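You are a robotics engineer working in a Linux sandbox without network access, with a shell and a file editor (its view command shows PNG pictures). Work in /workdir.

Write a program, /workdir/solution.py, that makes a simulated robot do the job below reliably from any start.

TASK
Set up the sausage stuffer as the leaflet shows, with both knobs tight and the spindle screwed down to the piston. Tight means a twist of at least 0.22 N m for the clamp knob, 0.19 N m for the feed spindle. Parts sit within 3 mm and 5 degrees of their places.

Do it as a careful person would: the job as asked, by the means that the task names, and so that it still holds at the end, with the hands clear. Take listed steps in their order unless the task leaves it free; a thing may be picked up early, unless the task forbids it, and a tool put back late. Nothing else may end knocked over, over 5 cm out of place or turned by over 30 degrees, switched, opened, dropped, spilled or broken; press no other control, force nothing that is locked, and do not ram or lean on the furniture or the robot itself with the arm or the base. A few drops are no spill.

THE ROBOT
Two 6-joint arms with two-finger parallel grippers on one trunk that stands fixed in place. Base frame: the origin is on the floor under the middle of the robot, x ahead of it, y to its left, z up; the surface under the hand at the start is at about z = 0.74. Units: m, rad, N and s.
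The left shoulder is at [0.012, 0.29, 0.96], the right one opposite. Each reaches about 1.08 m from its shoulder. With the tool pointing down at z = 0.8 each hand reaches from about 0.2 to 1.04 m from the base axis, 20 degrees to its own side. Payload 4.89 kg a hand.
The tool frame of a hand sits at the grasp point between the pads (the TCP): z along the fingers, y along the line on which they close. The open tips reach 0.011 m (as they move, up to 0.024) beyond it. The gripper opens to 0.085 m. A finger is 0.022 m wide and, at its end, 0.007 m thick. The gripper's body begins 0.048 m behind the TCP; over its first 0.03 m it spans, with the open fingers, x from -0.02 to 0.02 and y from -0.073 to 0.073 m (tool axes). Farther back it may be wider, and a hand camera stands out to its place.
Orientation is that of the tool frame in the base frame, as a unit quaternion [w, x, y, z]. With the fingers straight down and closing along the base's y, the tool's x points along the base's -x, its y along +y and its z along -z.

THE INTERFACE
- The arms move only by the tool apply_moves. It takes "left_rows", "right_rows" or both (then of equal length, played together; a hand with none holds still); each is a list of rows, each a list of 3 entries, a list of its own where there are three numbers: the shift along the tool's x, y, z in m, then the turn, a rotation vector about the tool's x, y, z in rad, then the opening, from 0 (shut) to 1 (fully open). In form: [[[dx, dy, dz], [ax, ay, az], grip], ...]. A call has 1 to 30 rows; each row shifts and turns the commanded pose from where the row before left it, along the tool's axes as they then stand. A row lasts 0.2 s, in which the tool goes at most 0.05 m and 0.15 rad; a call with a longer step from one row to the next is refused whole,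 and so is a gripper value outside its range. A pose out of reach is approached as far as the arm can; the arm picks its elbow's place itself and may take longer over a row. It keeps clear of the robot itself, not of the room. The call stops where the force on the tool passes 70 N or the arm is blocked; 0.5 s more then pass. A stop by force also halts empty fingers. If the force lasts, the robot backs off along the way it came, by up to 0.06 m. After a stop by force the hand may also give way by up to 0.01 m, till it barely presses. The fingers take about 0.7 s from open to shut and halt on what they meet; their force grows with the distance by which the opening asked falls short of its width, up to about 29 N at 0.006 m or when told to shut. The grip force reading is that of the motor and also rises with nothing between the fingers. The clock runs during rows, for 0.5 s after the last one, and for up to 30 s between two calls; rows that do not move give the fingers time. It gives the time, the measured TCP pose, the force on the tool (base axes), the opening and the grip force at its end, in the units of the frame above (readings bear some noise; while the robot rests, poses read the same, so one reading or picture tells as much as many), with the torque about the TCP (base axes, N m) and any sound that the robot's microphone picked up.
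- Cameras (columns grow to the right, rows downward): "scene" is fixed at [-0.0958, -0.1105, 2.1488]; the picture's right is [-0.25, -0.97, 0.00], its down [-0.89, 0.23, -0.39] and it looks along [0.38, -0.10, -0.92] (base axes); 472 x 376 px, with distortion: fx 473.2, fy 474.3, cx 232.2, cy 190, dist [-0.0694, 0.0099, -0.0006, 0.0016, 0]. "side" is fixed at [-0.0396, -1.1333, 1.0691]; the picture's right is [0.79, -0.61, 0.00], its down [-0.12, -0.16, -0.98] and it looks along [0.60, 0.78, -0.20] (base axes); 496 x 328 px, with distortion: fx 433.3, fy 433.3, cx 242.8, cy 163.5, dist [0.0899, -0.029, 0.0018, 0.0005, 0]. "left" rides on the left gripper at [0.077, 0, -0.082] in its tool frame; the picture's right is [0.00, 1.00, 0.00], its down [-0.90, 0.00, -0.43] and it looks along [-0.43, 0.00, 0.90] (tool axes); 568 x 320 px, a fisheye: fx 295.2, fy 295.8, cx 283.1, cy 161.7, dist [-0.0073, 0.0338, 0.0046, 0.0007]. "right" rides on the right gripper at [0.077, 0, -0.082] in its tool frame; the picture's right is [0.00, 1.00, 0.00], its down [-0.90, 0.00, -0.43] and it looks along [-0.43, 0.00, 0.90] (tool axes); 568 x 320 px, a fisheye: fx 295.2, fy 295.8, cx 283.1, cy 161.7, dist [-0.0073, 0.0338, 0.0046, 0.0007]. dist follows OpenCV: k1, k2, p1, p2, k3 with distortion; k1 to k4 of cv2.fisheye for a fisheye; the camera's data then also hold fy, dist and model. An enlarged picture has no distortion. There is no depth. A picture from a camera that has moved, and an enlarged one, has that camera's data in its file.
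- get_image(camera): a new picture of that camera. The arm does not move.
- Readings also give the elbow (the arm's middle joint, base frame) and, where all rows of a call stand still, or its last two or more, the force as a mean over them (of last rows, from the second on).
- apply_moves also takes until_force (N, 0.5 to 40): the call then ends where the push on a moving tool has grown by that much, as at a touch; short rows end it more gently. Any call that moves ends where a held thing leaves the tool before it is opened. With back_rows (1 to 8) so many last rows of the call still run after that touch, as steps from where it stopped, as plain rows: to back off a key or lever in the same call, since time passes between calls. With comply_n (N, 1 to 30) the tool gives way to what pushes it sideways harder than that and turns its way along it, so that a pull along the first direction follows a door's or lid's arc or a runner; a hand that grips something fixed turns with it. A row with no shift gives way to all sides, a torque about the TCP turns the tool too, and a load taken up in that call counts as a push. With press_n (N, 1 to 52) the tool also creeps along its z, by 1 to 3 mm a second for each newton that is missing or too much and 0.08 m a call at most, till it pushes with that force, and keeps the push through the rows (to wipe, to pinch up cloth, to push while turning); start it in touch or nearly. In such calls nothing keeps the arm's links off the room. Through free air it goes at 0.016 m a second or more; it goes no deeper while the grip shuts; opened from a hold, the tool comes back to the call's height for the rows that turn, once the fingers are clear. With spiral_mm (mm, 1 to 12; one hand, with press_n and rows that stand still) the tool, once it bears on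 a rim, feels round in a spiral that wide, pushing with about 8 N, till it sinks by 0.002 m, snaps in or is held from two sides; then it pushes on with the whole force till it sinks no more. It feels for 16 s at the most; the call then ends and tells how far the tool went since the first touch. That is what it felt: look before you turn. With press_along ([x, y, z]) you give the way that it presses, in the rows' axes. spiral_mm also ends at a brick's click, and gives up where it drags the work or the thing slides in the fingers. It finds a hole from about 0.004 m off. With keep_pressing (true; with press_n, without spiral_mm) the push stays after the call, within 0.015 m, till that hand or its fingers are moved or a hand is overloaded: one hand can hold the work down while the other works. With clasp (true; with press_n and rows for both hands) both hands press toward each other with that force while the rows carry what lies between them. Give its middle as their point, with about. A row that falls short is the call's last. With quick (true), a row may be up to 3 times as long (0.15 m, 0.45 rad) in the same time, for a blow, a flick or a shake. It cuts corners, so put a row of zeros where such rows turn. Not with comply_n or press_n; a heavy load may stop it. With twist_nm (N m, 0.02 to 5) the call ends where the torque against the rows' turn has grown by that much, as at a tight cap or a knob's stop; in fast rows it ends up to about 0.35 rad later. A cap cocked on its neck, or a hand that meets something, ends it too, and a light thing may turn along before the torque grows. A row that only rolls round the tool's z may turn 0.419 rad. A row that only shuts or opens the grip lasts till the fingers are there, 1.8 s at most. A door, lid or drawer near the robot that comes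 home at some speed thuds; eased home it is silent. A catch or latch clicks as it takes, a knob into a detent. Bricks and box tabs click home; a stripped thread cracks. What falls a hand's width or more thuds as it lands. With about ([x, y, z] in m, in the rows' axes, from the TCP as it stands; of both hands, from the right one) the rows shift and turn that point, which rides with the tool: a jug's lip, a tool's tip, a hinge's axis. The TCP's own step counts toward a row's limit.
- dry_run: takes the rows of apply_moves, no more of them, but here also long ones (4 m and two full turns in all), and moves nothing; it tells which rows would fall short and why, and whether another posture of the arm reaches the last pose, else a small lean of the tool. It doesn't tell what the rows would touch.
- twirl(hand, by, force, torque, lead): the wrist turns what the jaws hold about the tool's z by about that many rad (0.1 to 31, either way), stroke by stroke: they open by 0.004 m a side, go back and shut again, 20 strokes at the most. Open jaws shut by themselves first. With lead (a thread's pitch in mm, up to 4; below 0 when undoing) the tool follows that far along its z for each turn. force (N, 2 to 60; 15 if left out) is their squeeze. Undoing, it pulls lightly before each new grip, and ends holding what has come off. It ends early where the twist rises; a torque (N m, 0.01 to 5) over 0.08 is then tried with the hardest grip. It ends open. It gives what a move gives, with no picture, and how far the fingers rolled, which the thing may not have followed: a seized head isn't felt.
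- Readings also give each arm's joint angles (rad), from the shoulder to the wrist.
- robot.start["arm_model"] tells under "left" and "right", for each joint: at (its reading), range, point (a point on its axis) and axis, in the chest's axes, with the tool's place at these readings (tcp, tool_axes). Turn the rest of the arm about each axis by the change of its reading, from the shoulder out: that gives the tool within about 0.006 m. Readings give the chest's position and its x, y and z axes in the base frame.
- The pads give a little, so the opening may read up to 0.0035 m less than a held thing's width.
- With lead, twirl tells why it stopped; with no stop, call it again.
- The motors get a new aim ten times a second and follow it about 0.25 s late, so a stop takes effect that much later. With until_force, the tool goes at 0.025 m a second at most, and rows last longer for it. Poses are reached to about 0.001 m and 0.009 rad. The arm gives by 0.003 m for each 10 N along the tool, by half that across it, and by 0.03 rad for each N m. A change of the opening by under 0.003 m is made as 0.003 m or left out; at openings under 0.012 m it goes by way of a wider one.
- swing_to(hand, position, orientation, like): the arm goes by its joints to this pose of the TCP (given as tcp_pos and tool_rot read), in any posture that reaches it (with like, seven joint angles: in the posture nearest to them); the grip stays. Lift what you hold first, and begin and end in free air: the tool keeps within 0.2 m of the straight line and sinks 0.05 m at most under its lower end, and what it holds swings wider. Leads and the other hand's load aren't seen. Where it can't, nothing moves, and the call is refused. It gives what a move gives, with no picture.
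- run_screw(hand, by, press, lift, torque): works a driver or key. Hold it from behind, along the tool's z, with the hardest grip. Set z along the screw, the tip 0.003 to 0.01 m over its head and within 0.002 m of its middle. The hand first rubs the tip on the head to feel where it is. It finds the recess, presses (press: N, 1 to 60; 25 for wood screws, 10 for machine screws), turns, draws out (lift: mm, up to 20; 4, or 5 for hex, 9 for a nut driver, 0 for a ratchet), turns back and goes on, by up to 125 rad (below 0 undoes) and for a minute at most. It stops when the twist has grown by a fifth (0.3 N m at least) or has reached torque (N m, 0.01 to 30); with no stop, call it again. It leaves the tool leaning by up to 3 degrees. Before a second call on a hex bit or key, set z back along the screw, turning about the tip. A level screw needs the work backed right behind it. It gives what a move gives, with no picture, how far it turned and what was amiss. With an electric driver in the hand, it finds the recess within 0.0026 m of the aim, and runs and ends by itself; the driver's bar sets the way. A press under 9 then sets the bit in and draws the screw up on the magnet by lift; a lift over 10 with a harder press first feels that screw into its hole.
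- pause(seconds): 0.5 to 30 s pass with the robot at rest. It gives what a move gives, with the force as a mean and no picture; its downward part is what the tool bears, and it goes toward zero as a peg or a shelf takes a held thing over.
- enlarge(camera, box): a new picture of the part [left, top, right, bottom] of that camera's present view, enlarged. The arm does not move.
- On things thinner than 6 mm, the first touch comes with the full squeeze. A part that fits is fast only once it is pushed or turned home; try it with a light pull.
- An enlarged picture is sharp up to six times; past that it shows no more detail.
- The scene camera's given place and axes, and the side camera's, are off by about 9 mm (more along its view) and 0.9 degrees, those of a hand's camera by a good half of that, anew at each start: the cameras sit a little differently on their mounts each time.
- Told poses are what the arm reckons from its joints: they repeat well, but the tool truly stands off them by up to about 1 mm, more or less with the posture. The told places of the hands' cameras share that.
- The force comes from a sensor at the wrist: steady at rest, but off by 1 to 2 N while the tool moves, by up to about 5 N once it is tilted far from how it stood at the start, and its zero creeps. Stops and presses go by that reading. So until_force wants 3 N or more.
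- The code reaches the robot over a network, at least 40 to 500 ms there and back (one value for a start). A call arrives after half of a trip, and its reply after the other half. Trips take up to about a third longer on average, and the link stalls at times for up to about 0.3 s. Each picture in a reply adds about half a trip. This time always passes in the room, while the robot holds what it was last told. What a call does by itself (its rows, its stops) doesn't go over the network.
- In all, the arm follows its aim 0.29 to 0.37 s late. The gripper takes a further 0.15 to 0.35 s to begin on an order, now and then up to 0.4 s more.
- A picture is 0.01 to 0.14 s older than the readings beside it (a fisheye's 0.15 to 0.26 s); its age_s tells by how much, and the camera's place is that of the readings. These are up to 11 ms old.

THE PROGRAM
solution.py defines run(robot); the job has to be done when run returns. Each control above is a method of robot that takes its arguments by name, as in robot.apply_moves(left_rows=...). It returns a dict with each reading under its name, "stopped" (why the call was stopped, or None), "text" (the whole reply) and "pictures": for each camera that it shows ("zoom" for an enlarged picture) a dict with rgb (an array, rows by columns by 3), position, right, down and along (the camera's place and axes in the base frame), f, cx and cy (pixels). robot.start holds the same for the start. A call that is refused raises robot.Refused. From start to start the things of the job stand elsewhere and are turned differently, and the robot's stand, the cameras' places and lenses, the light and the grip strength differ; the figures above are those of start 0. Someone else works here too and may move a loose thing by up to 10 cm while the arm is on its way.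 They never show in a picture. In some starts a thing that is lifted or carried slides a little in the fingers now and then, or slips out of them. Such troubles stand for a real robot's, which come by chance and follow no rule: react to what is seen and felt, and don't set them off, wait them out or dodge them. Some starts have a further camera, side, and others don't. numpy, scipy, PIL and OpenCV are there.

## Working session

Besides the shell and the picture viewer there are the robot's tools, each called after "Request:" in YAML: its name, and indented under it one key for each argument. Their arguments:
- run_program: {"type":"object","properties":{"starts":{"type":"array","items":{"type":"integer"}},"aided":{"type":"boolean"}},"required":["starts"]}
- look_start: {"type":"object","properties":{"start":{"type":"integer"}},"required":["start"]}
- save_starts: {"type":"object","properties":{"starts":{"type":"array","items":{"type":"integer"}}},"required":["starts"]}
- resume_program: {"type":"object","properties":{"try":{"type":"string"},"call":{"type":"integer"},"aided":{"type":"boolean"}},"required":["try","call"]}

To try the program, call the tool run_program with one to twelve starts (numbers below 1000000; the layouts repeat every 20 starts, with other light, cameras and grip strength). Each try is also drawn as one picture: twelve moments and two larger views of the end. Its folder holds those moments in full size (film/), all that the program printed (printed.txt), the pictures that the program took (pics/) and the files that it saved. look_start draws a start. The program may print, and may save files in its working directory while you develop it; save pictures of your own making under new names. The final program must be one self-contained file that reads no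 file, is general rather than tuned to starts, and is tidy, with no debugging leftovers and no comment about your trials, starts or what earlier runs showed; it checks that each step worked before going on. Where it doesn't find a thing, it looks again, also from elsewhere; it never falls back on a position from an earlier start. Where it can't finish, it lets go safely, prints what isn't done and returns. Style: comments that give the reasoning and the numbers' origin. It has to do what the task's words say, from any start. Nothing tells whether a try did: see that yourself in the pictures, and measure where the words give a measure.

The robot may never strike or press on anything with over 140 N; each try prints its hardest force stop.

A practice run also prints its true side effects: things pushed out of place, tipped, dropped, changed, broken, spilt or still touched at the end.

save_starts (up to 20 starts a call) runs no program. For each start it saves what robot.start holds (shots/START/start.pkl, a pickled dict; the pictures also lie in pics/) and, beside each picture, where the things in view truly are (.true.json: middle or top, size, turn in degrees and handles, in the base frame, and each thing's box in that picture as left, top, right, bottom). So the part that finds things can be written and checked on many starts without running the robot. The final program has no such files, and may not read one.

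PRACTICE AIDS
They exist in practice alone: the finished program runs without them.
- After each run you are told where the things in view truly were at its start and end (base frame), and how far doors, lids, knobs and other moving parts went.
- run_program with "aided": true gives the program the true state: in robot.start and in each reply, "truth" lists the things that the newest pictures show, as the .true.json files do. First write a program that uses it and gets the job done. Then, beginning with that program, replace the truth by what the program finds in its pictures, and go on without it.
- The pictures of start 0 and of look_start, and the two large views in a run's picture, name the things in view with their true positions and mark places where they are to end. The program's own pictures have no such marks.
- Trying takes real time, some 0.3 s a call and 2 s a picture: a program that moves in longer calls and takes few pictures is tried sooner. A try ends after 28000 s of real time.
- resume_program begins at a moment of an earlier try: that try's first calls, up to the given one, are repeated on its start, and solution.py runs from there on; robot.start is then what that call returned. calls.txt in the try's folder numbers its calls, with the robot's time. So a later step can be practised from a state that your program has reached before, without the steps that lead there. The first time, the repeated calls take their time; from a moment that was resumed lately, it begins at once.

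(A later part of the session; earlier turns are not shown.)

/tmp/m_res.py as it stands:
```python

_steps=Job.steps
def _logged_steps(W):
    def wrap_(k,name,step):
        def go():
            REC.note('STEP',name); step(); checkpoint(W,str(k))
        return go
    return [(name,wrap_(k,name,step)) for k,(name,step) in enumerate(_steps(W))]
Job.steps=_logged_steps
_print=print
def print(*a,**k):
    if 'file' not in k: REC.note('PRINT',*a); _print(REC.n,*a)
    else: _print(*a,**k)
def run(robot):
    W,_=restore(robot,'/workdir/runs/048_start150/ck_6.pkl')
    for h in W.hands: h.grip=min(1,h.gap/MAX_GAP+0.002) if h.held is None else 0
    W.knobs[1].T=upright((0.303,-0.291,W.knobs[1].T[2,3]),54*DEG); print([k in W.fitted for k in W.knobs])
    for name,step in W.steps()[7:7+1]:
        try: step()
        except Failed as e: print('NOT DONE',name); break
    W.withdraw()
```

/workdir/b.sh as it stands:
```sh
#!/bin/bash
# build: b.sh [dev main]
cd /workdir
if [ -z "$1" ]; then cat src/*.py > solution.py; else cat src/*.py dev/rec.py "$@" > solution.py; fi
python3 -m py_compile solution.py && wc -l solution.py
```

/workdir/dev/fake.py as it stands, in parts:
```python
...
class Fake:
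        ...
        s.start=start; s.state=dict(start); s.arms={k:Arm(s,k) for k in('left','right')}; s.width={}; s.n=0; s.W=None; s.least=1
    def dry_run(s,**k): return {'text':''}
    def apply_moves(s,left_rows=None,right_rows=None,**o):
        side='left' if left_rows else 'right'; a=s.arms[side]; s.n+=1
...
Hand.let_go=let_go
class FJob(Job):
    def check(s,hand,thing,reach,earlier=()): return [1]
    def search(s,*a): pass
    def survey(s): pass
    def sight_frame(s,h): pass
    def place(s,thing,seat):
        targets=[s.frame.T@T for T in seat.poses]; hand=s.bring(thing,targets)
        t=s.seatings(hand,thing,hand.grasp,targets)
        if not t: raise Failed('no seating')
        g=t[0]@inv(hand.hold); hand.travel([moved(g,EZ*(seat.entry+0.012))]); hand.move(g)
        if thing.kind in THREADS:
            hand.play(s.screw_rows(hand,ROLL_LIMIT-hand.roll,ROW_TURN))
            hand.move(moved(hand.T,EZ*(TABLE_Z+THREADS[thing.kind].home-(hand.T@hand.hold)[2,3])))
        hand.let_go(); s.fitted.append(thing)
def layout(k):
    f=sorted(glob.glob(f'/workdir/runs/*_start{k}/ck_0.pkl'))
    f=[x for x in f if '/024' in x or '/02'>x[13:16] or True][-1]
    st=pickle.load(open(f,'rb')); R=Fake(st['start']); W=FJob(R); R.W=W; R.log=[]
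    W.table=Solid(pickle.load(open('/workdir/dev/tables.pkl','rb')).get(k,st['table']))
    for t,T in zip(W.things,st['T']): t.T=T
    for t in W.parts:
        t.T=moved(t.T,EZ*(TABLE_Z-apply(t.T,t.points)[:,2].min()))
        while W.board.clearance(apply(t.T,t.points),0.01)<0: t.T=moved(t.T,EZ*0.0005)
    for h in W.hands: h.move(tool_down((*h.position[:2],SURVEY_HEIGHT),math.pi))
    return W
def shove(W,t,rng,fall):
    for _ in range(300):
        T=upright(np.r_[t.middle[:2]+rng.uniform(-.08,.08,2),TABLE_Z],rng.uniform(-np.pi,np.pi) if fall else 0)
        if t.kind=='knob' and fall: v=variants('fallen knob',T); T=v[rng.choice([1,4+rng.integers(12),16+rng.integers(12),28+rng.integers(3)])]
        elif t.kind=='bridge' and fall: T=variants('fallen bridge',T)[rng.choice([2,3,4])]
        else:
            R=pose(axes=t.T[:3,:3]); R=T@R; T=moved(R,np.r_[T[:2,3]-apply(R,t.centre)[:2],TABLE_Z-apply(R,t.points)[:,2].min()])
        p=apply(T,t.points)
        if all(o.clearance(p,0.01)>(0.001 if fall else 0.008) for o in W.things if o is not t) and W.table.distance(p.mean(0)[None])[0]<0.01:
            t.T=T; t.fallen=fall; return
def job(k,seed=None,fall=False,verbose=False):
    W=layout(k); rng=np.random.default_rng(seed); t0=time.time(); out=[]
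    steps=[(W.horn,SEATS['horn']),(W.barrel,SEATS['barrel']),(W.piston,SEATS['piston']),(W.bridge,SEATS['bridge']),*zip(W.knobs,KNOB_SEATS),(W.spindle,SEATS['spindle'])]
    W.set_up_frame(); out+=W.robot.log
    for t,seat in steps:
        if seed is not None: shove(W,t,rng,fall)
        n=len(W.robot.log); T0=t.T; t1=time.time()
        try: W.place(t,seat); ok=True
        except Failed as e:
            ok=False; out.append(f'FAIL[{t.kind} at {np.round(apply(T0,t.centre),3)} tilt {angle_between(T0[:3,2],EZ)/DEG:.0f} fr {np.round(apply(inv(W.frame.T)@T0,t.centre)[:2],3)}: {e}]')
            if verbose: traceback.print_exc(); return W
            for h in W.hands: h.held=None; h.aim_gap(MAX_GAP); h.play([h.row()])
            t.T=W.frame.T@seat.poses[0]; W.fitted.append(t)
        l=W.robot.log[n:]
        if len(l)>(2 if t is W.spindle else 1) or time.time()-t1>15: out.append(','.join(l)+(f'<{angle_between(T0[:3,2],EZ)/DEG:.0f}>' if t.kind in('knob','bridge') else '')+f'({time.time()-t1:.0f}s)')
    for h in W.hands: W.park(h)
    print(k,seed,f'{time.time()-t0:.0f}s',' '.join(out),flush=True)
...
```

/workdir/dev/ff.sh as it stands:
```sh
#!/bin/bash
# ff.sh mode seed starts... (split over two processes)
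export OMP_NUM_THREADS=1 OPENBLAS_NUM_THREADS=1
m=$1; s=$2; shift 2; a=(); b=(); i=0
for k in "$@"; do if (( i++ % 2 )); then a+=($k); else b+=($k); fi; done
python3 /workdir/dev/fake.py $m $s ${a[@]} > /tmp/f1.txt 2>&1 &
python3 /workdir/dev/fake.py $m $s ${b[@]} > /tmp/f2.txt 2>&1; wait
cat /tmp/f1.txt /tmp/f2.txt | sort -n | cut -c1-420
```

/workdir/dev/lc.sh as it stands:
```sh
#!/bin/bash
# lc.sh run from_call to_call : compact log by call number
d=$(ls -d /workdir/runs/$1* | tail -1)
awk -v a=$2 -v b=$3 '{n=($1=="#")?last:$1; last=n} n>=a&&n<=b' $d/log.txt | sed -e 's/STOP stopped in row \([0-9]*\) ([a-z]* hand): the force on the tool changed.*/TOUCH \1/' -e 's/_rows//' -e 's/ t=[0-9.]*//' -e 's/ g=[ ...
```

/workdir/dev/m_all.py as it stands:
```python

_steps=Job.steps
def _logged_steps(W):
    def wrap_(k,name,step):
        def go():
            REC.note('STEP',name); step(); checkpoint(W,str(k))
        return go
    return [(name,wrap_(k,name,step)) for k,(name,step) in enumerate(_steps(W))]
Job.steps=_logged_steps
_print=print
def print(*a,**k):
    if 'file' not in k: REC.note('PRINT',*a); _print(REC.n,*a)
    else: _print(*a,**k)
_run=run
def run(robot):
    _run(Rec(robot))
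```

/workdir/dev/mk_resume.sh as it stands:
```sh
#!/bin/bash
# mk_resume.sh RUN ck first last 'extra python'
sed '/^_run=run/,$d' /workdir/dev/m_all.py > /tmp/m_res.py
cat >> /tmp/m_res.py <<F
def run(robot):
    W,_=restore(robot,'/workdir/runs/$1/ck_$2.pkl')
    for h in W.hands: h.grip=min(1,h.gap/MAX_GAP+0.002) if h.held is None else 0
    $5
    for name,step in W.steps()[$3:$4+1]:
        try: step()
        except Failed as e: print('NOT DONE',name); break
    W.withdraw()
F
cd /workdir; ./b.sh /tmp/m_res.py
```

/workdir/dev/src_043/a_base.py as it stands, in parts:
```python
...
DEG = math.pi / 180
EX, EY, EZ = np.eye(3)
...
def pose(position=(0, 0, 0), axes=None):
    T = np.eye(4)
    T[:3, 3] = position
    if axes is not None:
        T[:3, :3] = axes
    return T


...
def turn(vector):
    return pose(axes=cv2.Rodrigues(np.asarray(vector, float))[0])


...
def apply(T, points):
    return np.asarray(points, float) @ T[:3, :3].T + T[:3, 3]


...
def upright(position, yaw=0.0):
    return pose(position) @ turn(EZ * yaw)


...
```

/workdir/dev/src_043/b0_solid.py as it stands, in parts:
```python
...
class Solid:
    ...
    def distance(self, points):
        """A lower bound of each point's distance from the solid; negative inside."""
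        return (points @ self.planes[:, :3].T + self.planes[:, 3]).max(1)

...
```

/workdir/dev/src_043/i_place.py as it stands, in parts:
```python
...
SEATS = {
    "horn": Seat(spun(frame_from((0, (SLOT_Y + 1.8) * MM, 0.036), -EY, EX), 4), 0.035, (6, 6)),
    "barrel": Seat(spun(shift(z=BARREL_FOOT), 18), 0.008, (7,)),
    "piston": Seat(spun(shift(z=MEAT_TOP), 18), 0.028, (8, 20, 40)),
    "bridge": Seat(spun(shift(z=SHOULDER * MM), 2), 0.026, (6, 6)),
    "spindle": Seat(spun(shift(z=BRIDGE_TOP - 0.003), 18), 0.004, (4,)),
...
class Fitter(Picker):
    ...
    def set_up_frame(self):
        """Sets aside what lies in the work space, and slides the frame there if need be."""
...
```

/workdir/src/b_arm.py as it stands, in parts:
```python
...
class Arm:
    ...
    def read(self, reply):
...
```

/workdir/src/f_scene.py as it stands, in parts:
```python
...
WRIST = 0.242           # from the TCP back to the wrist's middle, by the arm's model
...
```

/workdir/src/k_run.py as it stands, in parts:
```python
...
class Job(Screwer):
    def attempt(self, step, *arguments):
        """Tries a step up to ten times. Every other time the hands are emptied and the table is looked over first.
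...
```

```bash
cd /workdir && W=150 dev/lc.sh 049_start149 44 56; dev/mk_resume.sh 048_start150 6 7 7 'W.knobs[1].T=upright((0.303,-0.291,W.knobs[1].T[2,3]),54*DEG); print([k in W.fitted for k in W.knobs])'
```

```text
45 mv right=3 p=[0.5036,-0.0833,0.7901] F=[-0.11,-0.11,0.37] M=[0.0,-0.03,-0.01] gap=0.0304 q6=-3.039  
46 mv right=4 p=[0.5062,-0.0886,0.8349] F=[-0.3,-0.3,0.1] M=[0.06,-0.03,-0.02] gap=0.0304 q6=-3.051  
   # fit 47 sight_frame 0.98 d [-0.96, 0.21, -0.37, -0.06, -0.06, 0.07]
   # fit 48 check 0.91 d [0.73, -1.37, -0.34, 0.06, 2.06, -0.45]
   # STEP fitting the barrel
50 mv right=30 p=[0.4267,-0.5603,1.175] F=[-0.3,0.5,0.0] M=[-0.07,-0.03,-0.02] gap=0.0304 q6=-0.969  
51 mv right=5 p=[0.4199,-0.5997,1.2002] F=[-0.03,0.12,-0.19] M=[-0.04,0.03,-0.01] gap=0.0304 q6=-0.803  
53 mv left=19 p=[0.8015,0.0439,0.9482] F=[-0.06,0.01,-0.55] M=[0.01,0.05,-0.02] gap=0.0853 q6=-0.159  
   # fit 54 check 1.0 d [0.98, 1.24, 0.73, -0.01, -0.01, 0.0]
56 mv left=8 p=[0.8106,0.0852,0.8926] F=[-0.12,-0.05,-0.46] M=[-0.02,-0.06,-0.02] gap=0.0853 q6=0.079  
   # fit 57 check 0.99 d [-0.27, 0.02, -0.18, -0.02, -0.0, 0.0]
   # fit 57 check 1.0 d [0.21, -0.13, -0.27, -0.05, -0.02, -0.0]
2083 solution.py
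```

Request:
resume_program:
  try: "043_start150"
  call: 380

```text
start 150: the program ran to its end; ended at 902 s after 200 calls; force stops 0; side effects: none; picture: runs/050_start150/film.png
truly, at the start (base frame, m): stuffer frame middle [0.432, 0.066, 0.834], turned -93.0 degrees; stuffing horn middle [0.624, 0.096, 0.753], turned 77.0 degrees; filled barrel middle [0.591, 0.292, 0.79], turned -107.0 degrees; piston middle [0.506, 0.487, 0.756], turned 174.0 degrees; bridge middle [0.425, 0.237, 0.747], turned -9.0 degrees; clamp knob middle [0.553, -0.233, 0.75], turned -122.0 degrees; clamp knob middle [0.348, -0.263, 0.75], turned 52.0 degrees; feed spindle middle [0.641, -0.033, 0.752], turned 80.0 degrees; leaflet middle [0.867, -0.219, 0.873], turned -99.0 degrees; drying board middle [0.5, -0.12, 0.759], turned -90.0 degrees
truly, at the end (base frame, m): stuffer frame middle [0.433, 0.066, 0.834], turned -93.0 degrees; stuffing horn middle [0.312, 0.073, 0.774], turned -93.0 degrees; filled barrel middle [0.438, 0.066, 0.842], turned -160.0 degrees; piston middle [0.438, 0.066, 0.88], turned 100.0 degrees; bridge middle [0.438, 0.066, 0.909], turned -93.0 degrees; clamp knob middle [0.434, -0.004, 0.926], turned -61.0 degrees; clamp knob middle [0.441, 0.136, 0.926], turned -178.0 degrees; feed spindle middle [0.64, -0.036, 0.752], turned 80.0 degrees
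259 [True, False]
344 Try 1: the left hand finds no way to where it has to go.
```

```bash
cd /workdir && W=150 dev/lc.sh 050_start150 259 390 | grep -v "dry_run" | head -70; grep -c dry_run runs/050_start150/calls.txt
```

```text
297 mv left=26 p=[0.3032,-0.2907,0.9093] F=[-0.23,-0.21,-0.25] M=[0.06,0.03,0.02] gap=0.0851 q6=-1.752  
   # fit 298 check 0.73 d [0.68, 0.3, -0.63, 0.0, -0.0, -0.1]
   # PRINT Try 1: the left hand finds no way to where it has to go.
346 mv left=26 p=[0.4174,0.447,1.1969] F=[-0.23,0.08,-0.72] M=[-0.02,-0.03,0.0] gap=0.0851 q6=-0.456  
348 mv right=17 p=[0.3022,-0.2896,0.9109] F=[0.48,-0.78,1.16] M=[0.13,0.07,0.01] gap=0.0848 q6=-0.503  
   # fit 349 check 0.99 d [0.34, 0.04, -1.25, -0.0, -0.0, 0.03]
351 mv right=11 p=[0.3311,-0.2953,0.818] F=[0.4,-0.21,1.03] M=[-0.02,0.03,0.02] gap=0.0848 q6=0.138  
   # fit 352 check 1.0 d [-0.17, 0.08, -0.93, 0.0, -0.0, -0.06]
   # fit 352 check 0.99 d [0.02, 0.0, -0.85, -0.0, -0.01, 0.04]
353 mv right=5 p=[0.3268,-0.2963,0.8091] F=[0.96,-0.4,1.36] M=[0.03,0.07,0.02] gap=0.0521 q6=0.134  
354 mv right=13 until_force=6 p=[0.3124,-0.2931,0.7719] F=[0.7,0.4,1.8] M=[-0.07,0.0,0.04] gap=0.0521 q6=0.133  
355 mv right=3 p=[0.312,-0.293,0.772] F=[0.76,-0.09,1.57] M=[0.03,0.12,0.01] gap=0.0314 q6=0.145  
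356 mv right=9 p=[0.3121,-0.2929,0.8218] F=[0.43,-0.16,-0.1] M=[0.05,0.12,0.0] gap=0.0314 q6=0.145  
   # fit 357 measure_hold 0.97 d [0.62, -0.19, 0.92, 0.44, -2.58, -0.19]
   # fit 357 measure_hold 0.97 d [-0.02, -0.27, 0.0, -0.42, 0.1, -0.06]
359 mv right=28 p=[0.6093,0.0369,0.7972] F=[0.67,0.09,0.41] M=[0.02,0.04,0.01] gap=0.0314 q6=0.614  
360 mv right=21 until_force=4 p=[0.6094,0.0367,0.7717] F=[0.6,0.3,1.6] M=[-0.06,0.05,0.05] gap=0.0314 q6=0.614 TOUCH 17
361 mv right=3 p=[0.6094,0.0367,0.7717] F=[0.44,0.44,0.92] M=[-0.06,0.0,0.05] gap=0.0436 q6=0.614  
362 mv right=4 p=[0.6275,0.0324,0.8126] F=[0.8,-0.3,0.6] M=[0.01,0.07,0.02] gap=0.0436 q6=0.6  
364 mv right=29 p=[0.4187,-0.6014,1.1972] F=[0.2,-0.85,0.87] M=[0.09,0.05,-0.01] gap=0.0436 q6=-0.806  
366 mv left=19 p=[0.6002,0.0392,0.9085] F=[-0.17,0.46,-0.63] M=[-0.11,-0.03,0.01] gap=0.0851 q6=-0.202  
   # fit 367 check 0.86 d [-0.05, -0.41, -0.74, -0.0, 0.01, -0.24]
369 mv left=9 p=[0.6005,0.0398,0.8198] F=[0.63,0.26,0.11] M=[-0.05,0.08,0.02] gap=0.0851 q6=0.175  
   # fit 370 check 0.9 d [0.1, 0.28, -1.06, 0.0, -0.0, -0.05]
   # fit 370 check 0.84 d [-0.02, -0.04, -1.1, -0.0, 0.0, -0.12]
371 mv left=5 p=[0.5998,0.0392,0.8092] F=[0.24,0.32,0.56] M=[-0.01,0.06,0.02] gap=0.0512 q6=0.168  
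372 mv left=12 until_force=6 p=[0.6002,0.039,0.7694] F=[-0.2,0.1,0.3] M=[0.01,-0.02,0.03] gap=0.0512 q6=0.169  
373 mv left=3 p=[0.6002,0.039,0.7695] F=[-0.19,0.07,0.25] M=[0.02,-0.02,0.03] gap=0.0314 q6=0.169  
374 mv left=9 p=[0.5999,0.0391,0.8198] F=[-0.32,-0.01,-0.36] M=[0.04,-0.05,0.01] gap=0.0314 q6=0.169  
376 mv left=30 p=[0.4398,0.1361,0.9792] F=[0.3,-0.3,-0.6] M=[0.07,0.03,0.02] gap=0.0314 q6=2.656  
377 mv left=3 p=[0.4401,0.1359,0.9688] F=[-0.41,-0.03,-0.45] M=[0.04,-0.09,0.02] gap=0.0314 q6=2.656  
   # fit 378 measure_hold 0.92 d [-0.38, -0.03, 1.26, 0.08, 0.28, 0.02]
   # fit 378 measure_hold 0.92 d [-0.01, -0.03, 0.03, -0.03, -0.06, 0.02]
   # fit 379 sight_frame 0.99 d [-0.53, 0.5, 0.33, -0.01, -0.03, -0.05]
380 mv left=3 p=[0.4415,0.1358,0.9615] F=[-0.55,0.54,0.01] M=[-0.01,-0.09,0.02] gap=0.0314 q6=2.655  
381 mv left=8 p=[0.4417,0.1358,0.9617] F=[-0.14,-0.22,-0.11] M=[0.03,0.0,0.03] gap=0.0314 q6=2.651  
382 mv left=8 p=[0.4418,0.1357,0.9616] F=[-0.17,-0.16,0.02] M=[0.04,-0.02,0.02] gap=0.0314 q6=2.651  
383 mv left=8 p=[0.4413,0.1366,0.9614] F=[-0.75,0.38,-0.1] M=[-0.01,-0.09,0.02] gap=0.0314 q6=2.651  
384 mv left=8 p=[0.4414,0.1362,0.9614] F=[0.1,-0.72,-0.51] M=[0.16,0.03,0.03] gap=0.0314 q6=2.655  
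385 mv left=12 until_force=4 p=[0.4415,0.1359,0.9568] F=[-0.7,0.2,-0.1] M=[0.01,-0.1,0.03] gap=0.0314 q6=2.655 TOUCH 12
   # fit 386 measure_hold 0.76 d [-0.14, 0.0, -0.36, -0.02, 1.23, 0.01]
   # fit 386 measure_hold 0.75 d [0.11, 0.01, 0.27, -0.0, -0.92, 0.0]
387 mv left=8 p=[0.4421,0.1365,0.9708] F=[-0.47,-0.02,-0.48] M=[0.05,-0.06,0.01] gap=0.0314 q6=2.653  
   # fit 388 measure_hold 0.97 d [0.03, -0.0, 0.07, 0.01, -0.23, 0.01]
   # fit 388 measure_hold 0.97 d [0.0, -0.01, 0.01, -0.01, -0.04, 0.0]
   # fit 389 sight_frame 0.99 d [-0.11, -0.15, 0.08, -0.01, -0.02, -0.01]
390 mv left=3 p=[0.4429,0.1361,0.9618] F=[-0.32,-0.1,-0.07] M=[0.02,-0.09,0.03] gap=0.0314 q6=2.649  
214
```

View /workdir/runs/050_start150/film.png

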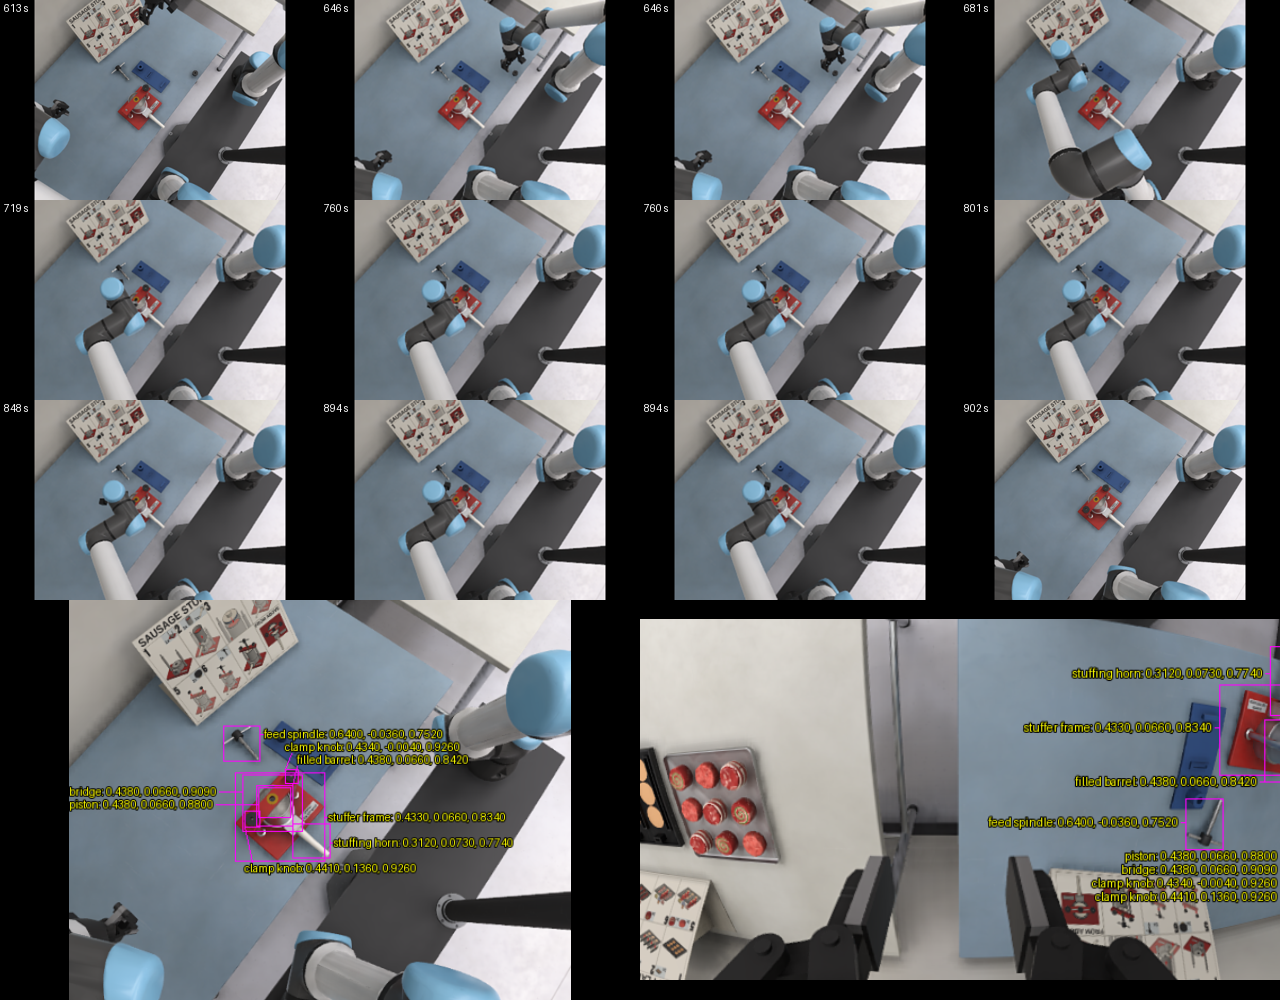

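```bash
cd /workdir && python - <<'F'
s=open('dev/fake.py').read()
s=s.replace("""    def dry_run(s,**k): return {'text':''}
""","""    def dry_run(s,left_rows=None,right_rows=None):
        side='left' if left_rows else 'right'; T=s.arms[side].T; sg=1 if left_rows else -1
        for d,r,g in left_rows or right_rows:
            T=T@pose(d)@turn(r); x,y,z=apply(T,-WRIST*EZ); y*=sg; z-=WRIST
            if z<0.95 and ((x<0.31 and y<-0.23) or (x<0.35 and y<-0.27) or (x<0.52 and y<-0.33)): return {'text':'fall short'}
        return {'text':''}
""")
s=s.replace("try: W.place(t,seat); ok=True","try: W.attempt(W.place,t,seat); ok=True")
s=s.replace("class FJob(Job):","_print=print\ndef print(*a,**k):\n    if str(a[0]).startswith('Try'): CUR[0].log.append('!'+a[0][4:50].replace(' ','_'))\n    else: _print(*a,**k)\nCUR=[None]\nclass FJob(Job):")
s=s.replace("R.W=W; R.log=[]","R.W=W; R.log=[]; CUR[0]=R")
s=s.replace("rng.uniform(-.08,.08,2)","(rng.uniform(-.08,.08,2) if not NEAR else (rng.uniform(-.1,-.04),rng.uniform(-.06,.06)))")
s=s.replace("def shove(","NEAR=bool(os.environ.get('NEAR'))\ndef shove(")
s=s.replace("W.table.distance(p.mean(0)[None])[0]<0.01","W.table.distance(p.mean(0)[None])[0]<(0.04 if NEAR else 0.01)")
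open('dev/fake.py','w').write(s)
F
time dev/ff.sh n 0 $(seq 0 19); time NEAR=1 dev/ff.sh s 1 $(seq 0 19)
```

```text
0 None 21s r:barrel down
1 None 20s 
2 None 11s 
3 None 13s r:spindle down
4 None 12s l:frame
5 None 11s 
6 None 10s 
7 None 15s l:frame r:knob,down,l:knob<0>(6s)
8 None 11s l:barrel down
9 None 10s 
10 None 8s 
11 None 13s l:bridge down
12 None 23s 
13 None 11s l:barrel down r:frame
14 None 12s 
15 None 17s 
16 None 10s 
17 None 10s 
18 None 9s l:barrel down
19 None 9s 
0 100 19s r:barrel down !1:_the_left_hand_finds_no_way_to_where_it_has_,r:knob,down,l:knob<0>(8s)
1 101 10s 
2 102 8s 
3 103 10s r:spindle down
4 104 10s l:frame
5 105 9s 
6 106 9s 
7 107 12s l:frame r:knob,down,l:knob<0>(5s)
8 108 13s l:barrel down
9 109 9s 
10 110 14s 
11 111 12s l:bridge down
12 112 15s 
13 113 12s l:barrel down r:frame
14 114 14s 
15 115 9s 
16 116 8s 
17 117 10s 
18 118 9s l:barrel down
19 119 10s 
real	2m12.231s
user	3m7.208s
sys	0m0.474s

real	2m0.464s
user	3m9.901s
sys	0m0.296s
```

```bash
cd /workdir; (for s in 2 3; do NEAR=1 dev/ff.sh s $s $(seq 0 19); done; NEAR=1 dev/ff.sh f 4 $(seq 0 19)) > /tmp/ff_all.txt 2>&1; grep -c . /tmp/ff_all.txt; grep "FAIL\|CRASH\|!" /tmp/ff_all.txt | cut -c1-330
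```

```text
60
0 200 22s r:barrel down !1:_the_left_hand_finds_no_way_to_where_it_has_,r:knob,down,l:knob<0>(9s)
0 300 19s r:barrel down !1:_the_left_hand_finds_no_way_to_where_it_has_,r:knob,down,l:knob<0>(8s)
10 410 20s l:bridge,r:bridge<90>(1s) !1:_the_left_hand_finds_no_way_to_where_it_has_,r:knob,down,l:knob<0>(10s)
```

```bash
cd /workdir && cat > /tmp/sweep.py <<'F'
import sys
_a=sys.argv; sys.argv=['x']; __name__='x'
exec(open('/workdir/dev/fake.py').read())
for k in map(int,_a[1:]):
  out=[]
  for yaw in range(-125,-50,4):
    W=layout(k); W.frame.T=upright(W.frame.T[:3,3],yaw*DEG)
    try:
        W.set_up_frame(); n=len(W.robot.log)
        W.attempt(W.place,W.horn,SEATS['horn'])
        h=min(W.hands,key=lambda h:np.linalg.norm(h.position-W.horn.middle))
        out.append(f"{yaw}:{h.side[0]}{'+' if h.hold[0,2]>0 else '-'}{h.roll:.2f}"+(str(W.robot.log[n:]) if len(W.robot.log)>n+1 else ''))
    except Failed as e: out.append(f'{yaw}:FAIL {e}')
  print(k,' '.join(out),flush=True)
F
export OMP_NUM_THREADS=1; python /tmp/sweep.py 9 3 > /tmp/s1.txt 2>&1 & python /tmp/sweep.py 10 4 > /tmp/s2.txt 2>&1; wait; cut -c1-700 /tmp/s1.txt /tmp/s2.txt
dev/mk_resume.sh 048_start149 1 2 2 'g0=grasps; globals()["grasps"]=lambda kind,T:[g for g in g0(kind,T) if kind!="horn" or g.local[2,0]>0]'
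```

```text
9 -125:r--1.99 -121:r--2.07 -117:r--2.14 -113:r--2.22 -109:r--2.30 -105:r--2.38 -101:r--2.39 -97:r--2.47 -93:r--2.55 -89:r--2.62 -85:r--2.70 -81:r--2.79 -77:r--2.87 -73:r--2.95 -69:r--2.95 -65:r+-0.07 -61:r-2.99 -57:r-2.90 -53:r-2.82
3 -125:r--1.87 -121:r--1.94 -117:r--2.02 -113:r--2.09 -109:r--2.17 -105:r--2.24 -101:r--2.32 -97:r--2.40 -93:r--2.48 -89:r--2.56 -85:r--2.64 -81:r--2.72 -77:r--2.80 -73:r--2.88 -69:r--2.96 -65:r+0.10 -61:r+0.02 -57:r+-0.06 -53:r-3.00
10 -125:l--2.99 -121:l+0.06 -117:l+-0.03 -113:l-3.01 -109:l-2.93 -105:l-2.84 -101:l-2.75 -97:l-2.66 -93:l-2.58 -89:l-2.49 -85:l-2.41 -81:l-2.32 -77:l-2.24 -73:l-2.16 -69:l-2.08 -65:l-2.01 -61:l-1.93 -57:l-1.86 -53:l-1.78
4 -125:r--2.00 -121:r--2.08 -117:r--2.15 -113:r--2.23 -109:r--2.30 -105:r--2.38 -101:r--2.46 -97:r--2.54 -93:r--2.62 -89:r--2.70 -85:r--2.78 -81:r--2.86 -77:r--2.94 -73:r--3.01 -69:r+0.04 -65:r+-0.04 -61:r+-0.12 -57:r-2.94 -53:r-2.86
2083 solution.py
```

Request:
resume_program:
  try: "048_start149"
  call: 44

```text
start 149: the program ran to its end; ended at 187 s after 52 calls; force stops 0; side effects: none; picture: runs/051_start149/film.png
truly, at the start (base frame, m): stuffer frame middle [0.611, -0.055, 0.834], turned -76.0 degrees; stuffing horn middle [0.701, -0.216, 0.755], turned 85.0 degrees; filled barrel middle [0.803, 0.044, 0.79], turned -43.0 degrees; piston middle [0.7, 0.354, 0.756], turned 118.0 degrees; bridge middle [0.601, 0.217, 0.747], turned 89.0 degrees; clamp knob middle [0.731, -0.383, 0.75], turned -40.0 degrees; clamp knob middle [0.673, -0.491, 0.75], turned 92.0 degrees; feed spindle middle [0.855, -0.118, 0.752], turned -124.0 degrees; leaflet middle [0.897, -0.483, 0.873], turned -93.0 degrees; drying board middle [0.58, -0.268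, 0.759], turned -94.0 degrees
truly, at the end (base frame, m): stuffer frame middle [0.611, -0.055, 0.834], turned -76.0 degrees; stuffing horn middle [0.494, -0.084, 0.774], turned 104.0 degrees; filled barrel middle [0.803, 0.044, 0.79], turned -43.0 degrees; piston middle [0.7, 0.354, 0.756], turned 118.0 degrees; bridge middle [0.601, 0.217, 0.747], turned 89.0 degrees; clamp knob middle [0.731, -0.383, 0.75], turned -40.0 degrees; clamp knob middle [0.673, -0.491, 0.75], turned 92.0 degrees; feed spindle middle [0.855, -0.118, 0.752], turned -124.0 degrees
61 Try 1: the horn slipped out of the right hand.
```

```bash
cd /workdir && grep -n -i -A6 '"horn"\|^HORN' src/b1_models.py | head -40; W=150 dev/lc.sh 051_start149 56 100 | head -70; ls runs/051_start149/ov | tr '\n' ' '
```

```text
52:    "horn": horn_shape(),
53-    "spindle": SPINDLE_FROM_SIDE,
54-    "barrel": [lathe([(42.5, 0), (42.5, 99.5)]), disc(43, 99.9, "white"), disc(40.85, 100, "red")],
55-    # Of the piston only the land above its blue sealing ring has a plain outline.
56-    "piston": [lathe([(39, 9.9), (39, 15), (38, 16)], "white"), lathe([(37, 0), (39, 2), (39, 9.4)]),
57-               lathe([(13, 16), (13, 31), (12, 32)])],
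58-    "bridge": [box((-88, 88), (-17, 17), (0.3, 13.7), "red"), disc(14.1, 14.3, "brass"), disc(7.45, 14.5, "bore"),
56 mv right=12 until_force=6 p=[0.6925,-0.2104,0.7722] F=[0.0,-0.7,0.5] M=[0.13,0.0,0.01] gap=0.038 q6=-2.817  
57 mv right=3 p=[0.6925,-0.2104,0.7722] F=[-0.19,-0.79,0.62] M=[0.17,-0.02,-0.01] gap=0.0192 q6=-2.819  
58 mv right=9 p=[0.6921,-0.2105,0.8221] F=[-0.01,-0.67,-0.45] M=[0.11,0.02,-0.01] gap=0.0192 q6=-2.819  
   # fit 59 measure_hold 0.83 d [-1.22, 0.01, 0.97, -0.13, 0.77, 0.32]
   # fit 59 measure_hold 0.83 d [-0.01, 0.1, 0.04, 0.37, -0.01, 0.01]
61 mv right=30 p=[0.5823,-0.1362,1.0002] F=[0.3,-1.0,0.5] M=[0.17,0.04,0.0] gap=0.0 q6=-1.107 STOP stopped in row 22 (right hand): the held thing left
   # PRINT Try 1: the horn slipped out of the right hand.
63 mv right=12 p=[0.5798,-0.1474,0.9258] F=[0.19,-0.11,0.68] M=[-0.03,0.04,0.0] gap=0.0848 q6=-0.232  
   # fit 64 check 0.11 d [0.64, -0.27, 2.14, 0.77, -5.16, -0.59]
66 mv right=9 p=[0.5795,-0.1485,1.0648] F=[-0.1,0.0,-0.13] M=[-0.01,-0.02,-0.02] gap=0.0853 q6=-0.227  
69 mv right=9 p=[0.538,-0.1296,0.9223] F=[0.2,-0.37,0.36] M=[0.06,0.03,0.01] gap=0.0848 q6=-0.241  
   # fit 70 check 1.0 d [0.34, -0.4, -0.19, -0.33, 0.15, 0.9]
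72 mv right=17 p=[0.5385,-0.1297,0.9234] F=[-0.09,-0.34,0.12] M=[0.08,0.02,0.0] gap=0.0848 q6=1.328  
   # fit 73 check 0.99 d [0.49, 0.28, 0.18, 0.83, -0.72, -1.09]
   # fit 73 check 0.99 d [-1.08, -0.95, -0.06, -0.45, 0.49, 0.82]
75 mv right=29 p=[0.5232,-0.1512,0.8241] F=[0.08,0.03,0.84] M=[-0.02,0.05,-0.02] gap=0.0848 q6=-1.95  
   # fit 76 check 0.99 d [-0.38, -0.72, -0.56, -0.04, 0.01, 0.52]
   # fit 76 check 0.99 d [-0.44, -0.08, 0.55, 0.14, -0.08, -0.18]
77 mv right=5 p=[0.5257,-0.1503,0.8146] F=[0.06,0.01,0.55] M=[-0.04,0.03,-0.02] gap=0.038 q6=-1.948  
78 mv right=13 until_force=6 p=[0.5382,-0.1412,0.7779] F=[0.1,0.4,0.9] M=[-0.09,0.05,-0.03] gap=0.038 q6=-1.934  
79 mv right=3 p=[0.5382,-0.1413,0.7781] F=[0.3,0.22,1.15] M=[-0.09,0.04,-0.03] gap=0.0159 q6=-1.936  
80 mv right=9 p=[0.5382,-0.1415,0.8283] F=[0.26,0.1,-0.18] M=[-0.01,0.07,-0.02] gap=0.0159 q6=-1.936  
   # fit 81 measure_hold 0.88 d [-5.31, 0.03, 0.93, -1.09, 2.01, -0.11]
   # fit 81 measure_hold 0.87 d [-0.03, 0.09, 0.02, 0.27, 0.02, -0.02]
83 mv right=30 p=[0.4809,-0.0949,0.8393] F=[-0.1,0.52,0.48] M=[-0.09,-0.04,-0.03] gap=0.0159 q6=-0.003  
   # fit 84 measure_hold 0.95 d [4.85, 0.01, -0.1, -0.11, -1.92, -0.1]
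   # fit 84 measure_hold 0.95 d [-0.0, 0.02, 0.01, -0.02, 0.01, -0.04]
   # fit 85 sight_frame 1.0 d [-0.18, -0.73, -0.03, 0.0, 0.0, -0.05]
86 mv right=7 p=[0.4842,-0.0932,0.8292] F=[-0.4,0.09,0.44] M=[-0.05,-0.05,-0.04] gap=0.0159 q6=-0.003  
87 mv right=14 until_force=4 p=[0.4848,-0.0928,0.8223] F=[2.7,0.3,1.3] M=[-0.02,-0.13,-0.03] gap=0.0159 q6=-0.003  
88 mv right=24 until_force=6 p=[0.4849,-0.0925,0.7913] F=[0.1,1.9,2.7] M=[0.07,-0.15,0.05] gap=0.0159 q6=-0.007 TOUCH 21
   # fit 89 measure_hold 0.93 d [0.11, -0.0, 0.02, 0.29, -0.35, -0.03]
   # fit 89 measure_hold 0.93 d [0.0, -0.01, 0.01, -0.03, -0.01, 0.0]
90 mv right=3 p=[0.4839,-0.0934,0.7912] F=[0.65,1.21,0.68] M=[-0.1,0.03,0.0] gap=0.0296 q6=-0.01  
91 mv right=4 p=[0.488,-0.1092,0.8327] F=[-0.3,0.5,-0.1] M=[-0.07,0.0,-0.02] gap=0.0296 q6=-0.047  
   # fit 92 sight_frame 0.94 d [-0.28, 0.18, -0.29, 0.02, -0.01, 0.05]
   # fit 93 check 1.0 d [0.41, -0.45, -0.25, 1.59, -0.13, -0.19]
94 pause seconds=0.5 p=[0.4881,-0.1092,0.8326] F=[-0.26,0.62,-0.15] M=[-0.05,-0.01,-0.03] gap=0.0296 q6=-0.047  
   # CHECKPOINT 2 94
96 mv right=25 p=[0.4197,-0.5995,1.201] F=[-0.06,0.01,0.16] M=[-0.03,0.01,-0.01] gap=0.0296 q6=-0.796  
047_check.jpg 050_check.jpg 054_check.jpg 059_measure_hold.jpg 064_check.jpg 070_check.jpg 073_check.jpg 076_check.jpg 081_measure_hold.jpg 084_measure_hold.jpg 085_sight_frame.jpg 089_measure_hold.jpg 092_sight_frame.jpg 093_check.jpg 
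```

View /workdir/runs/051_start149/film.png

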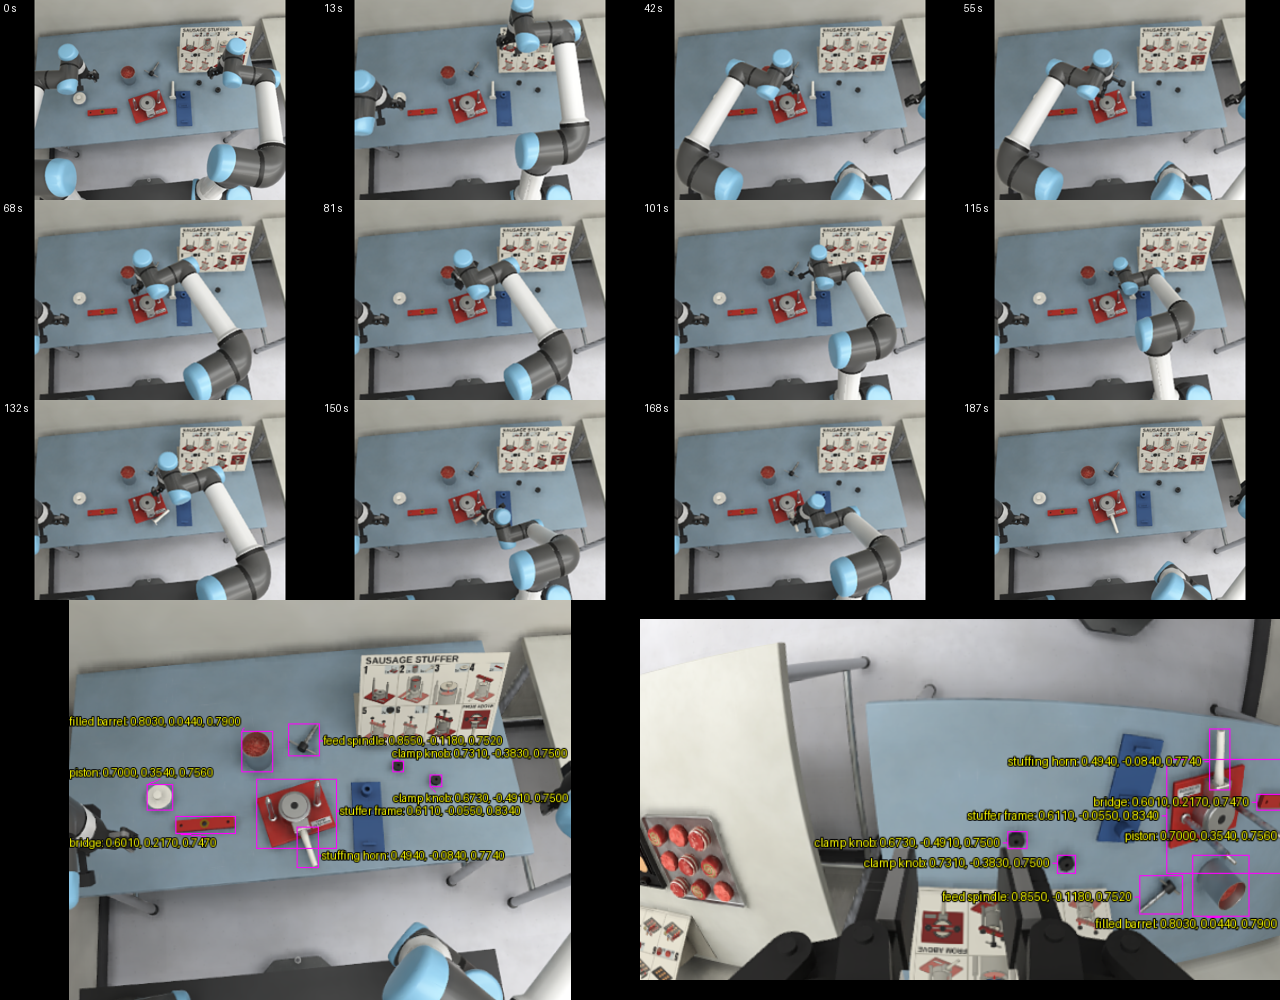

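```bash
cd /workdir && cp -r src dev/src_052 && ./b.sh dev/m_all.py
```

```text
2078 solution.py
```

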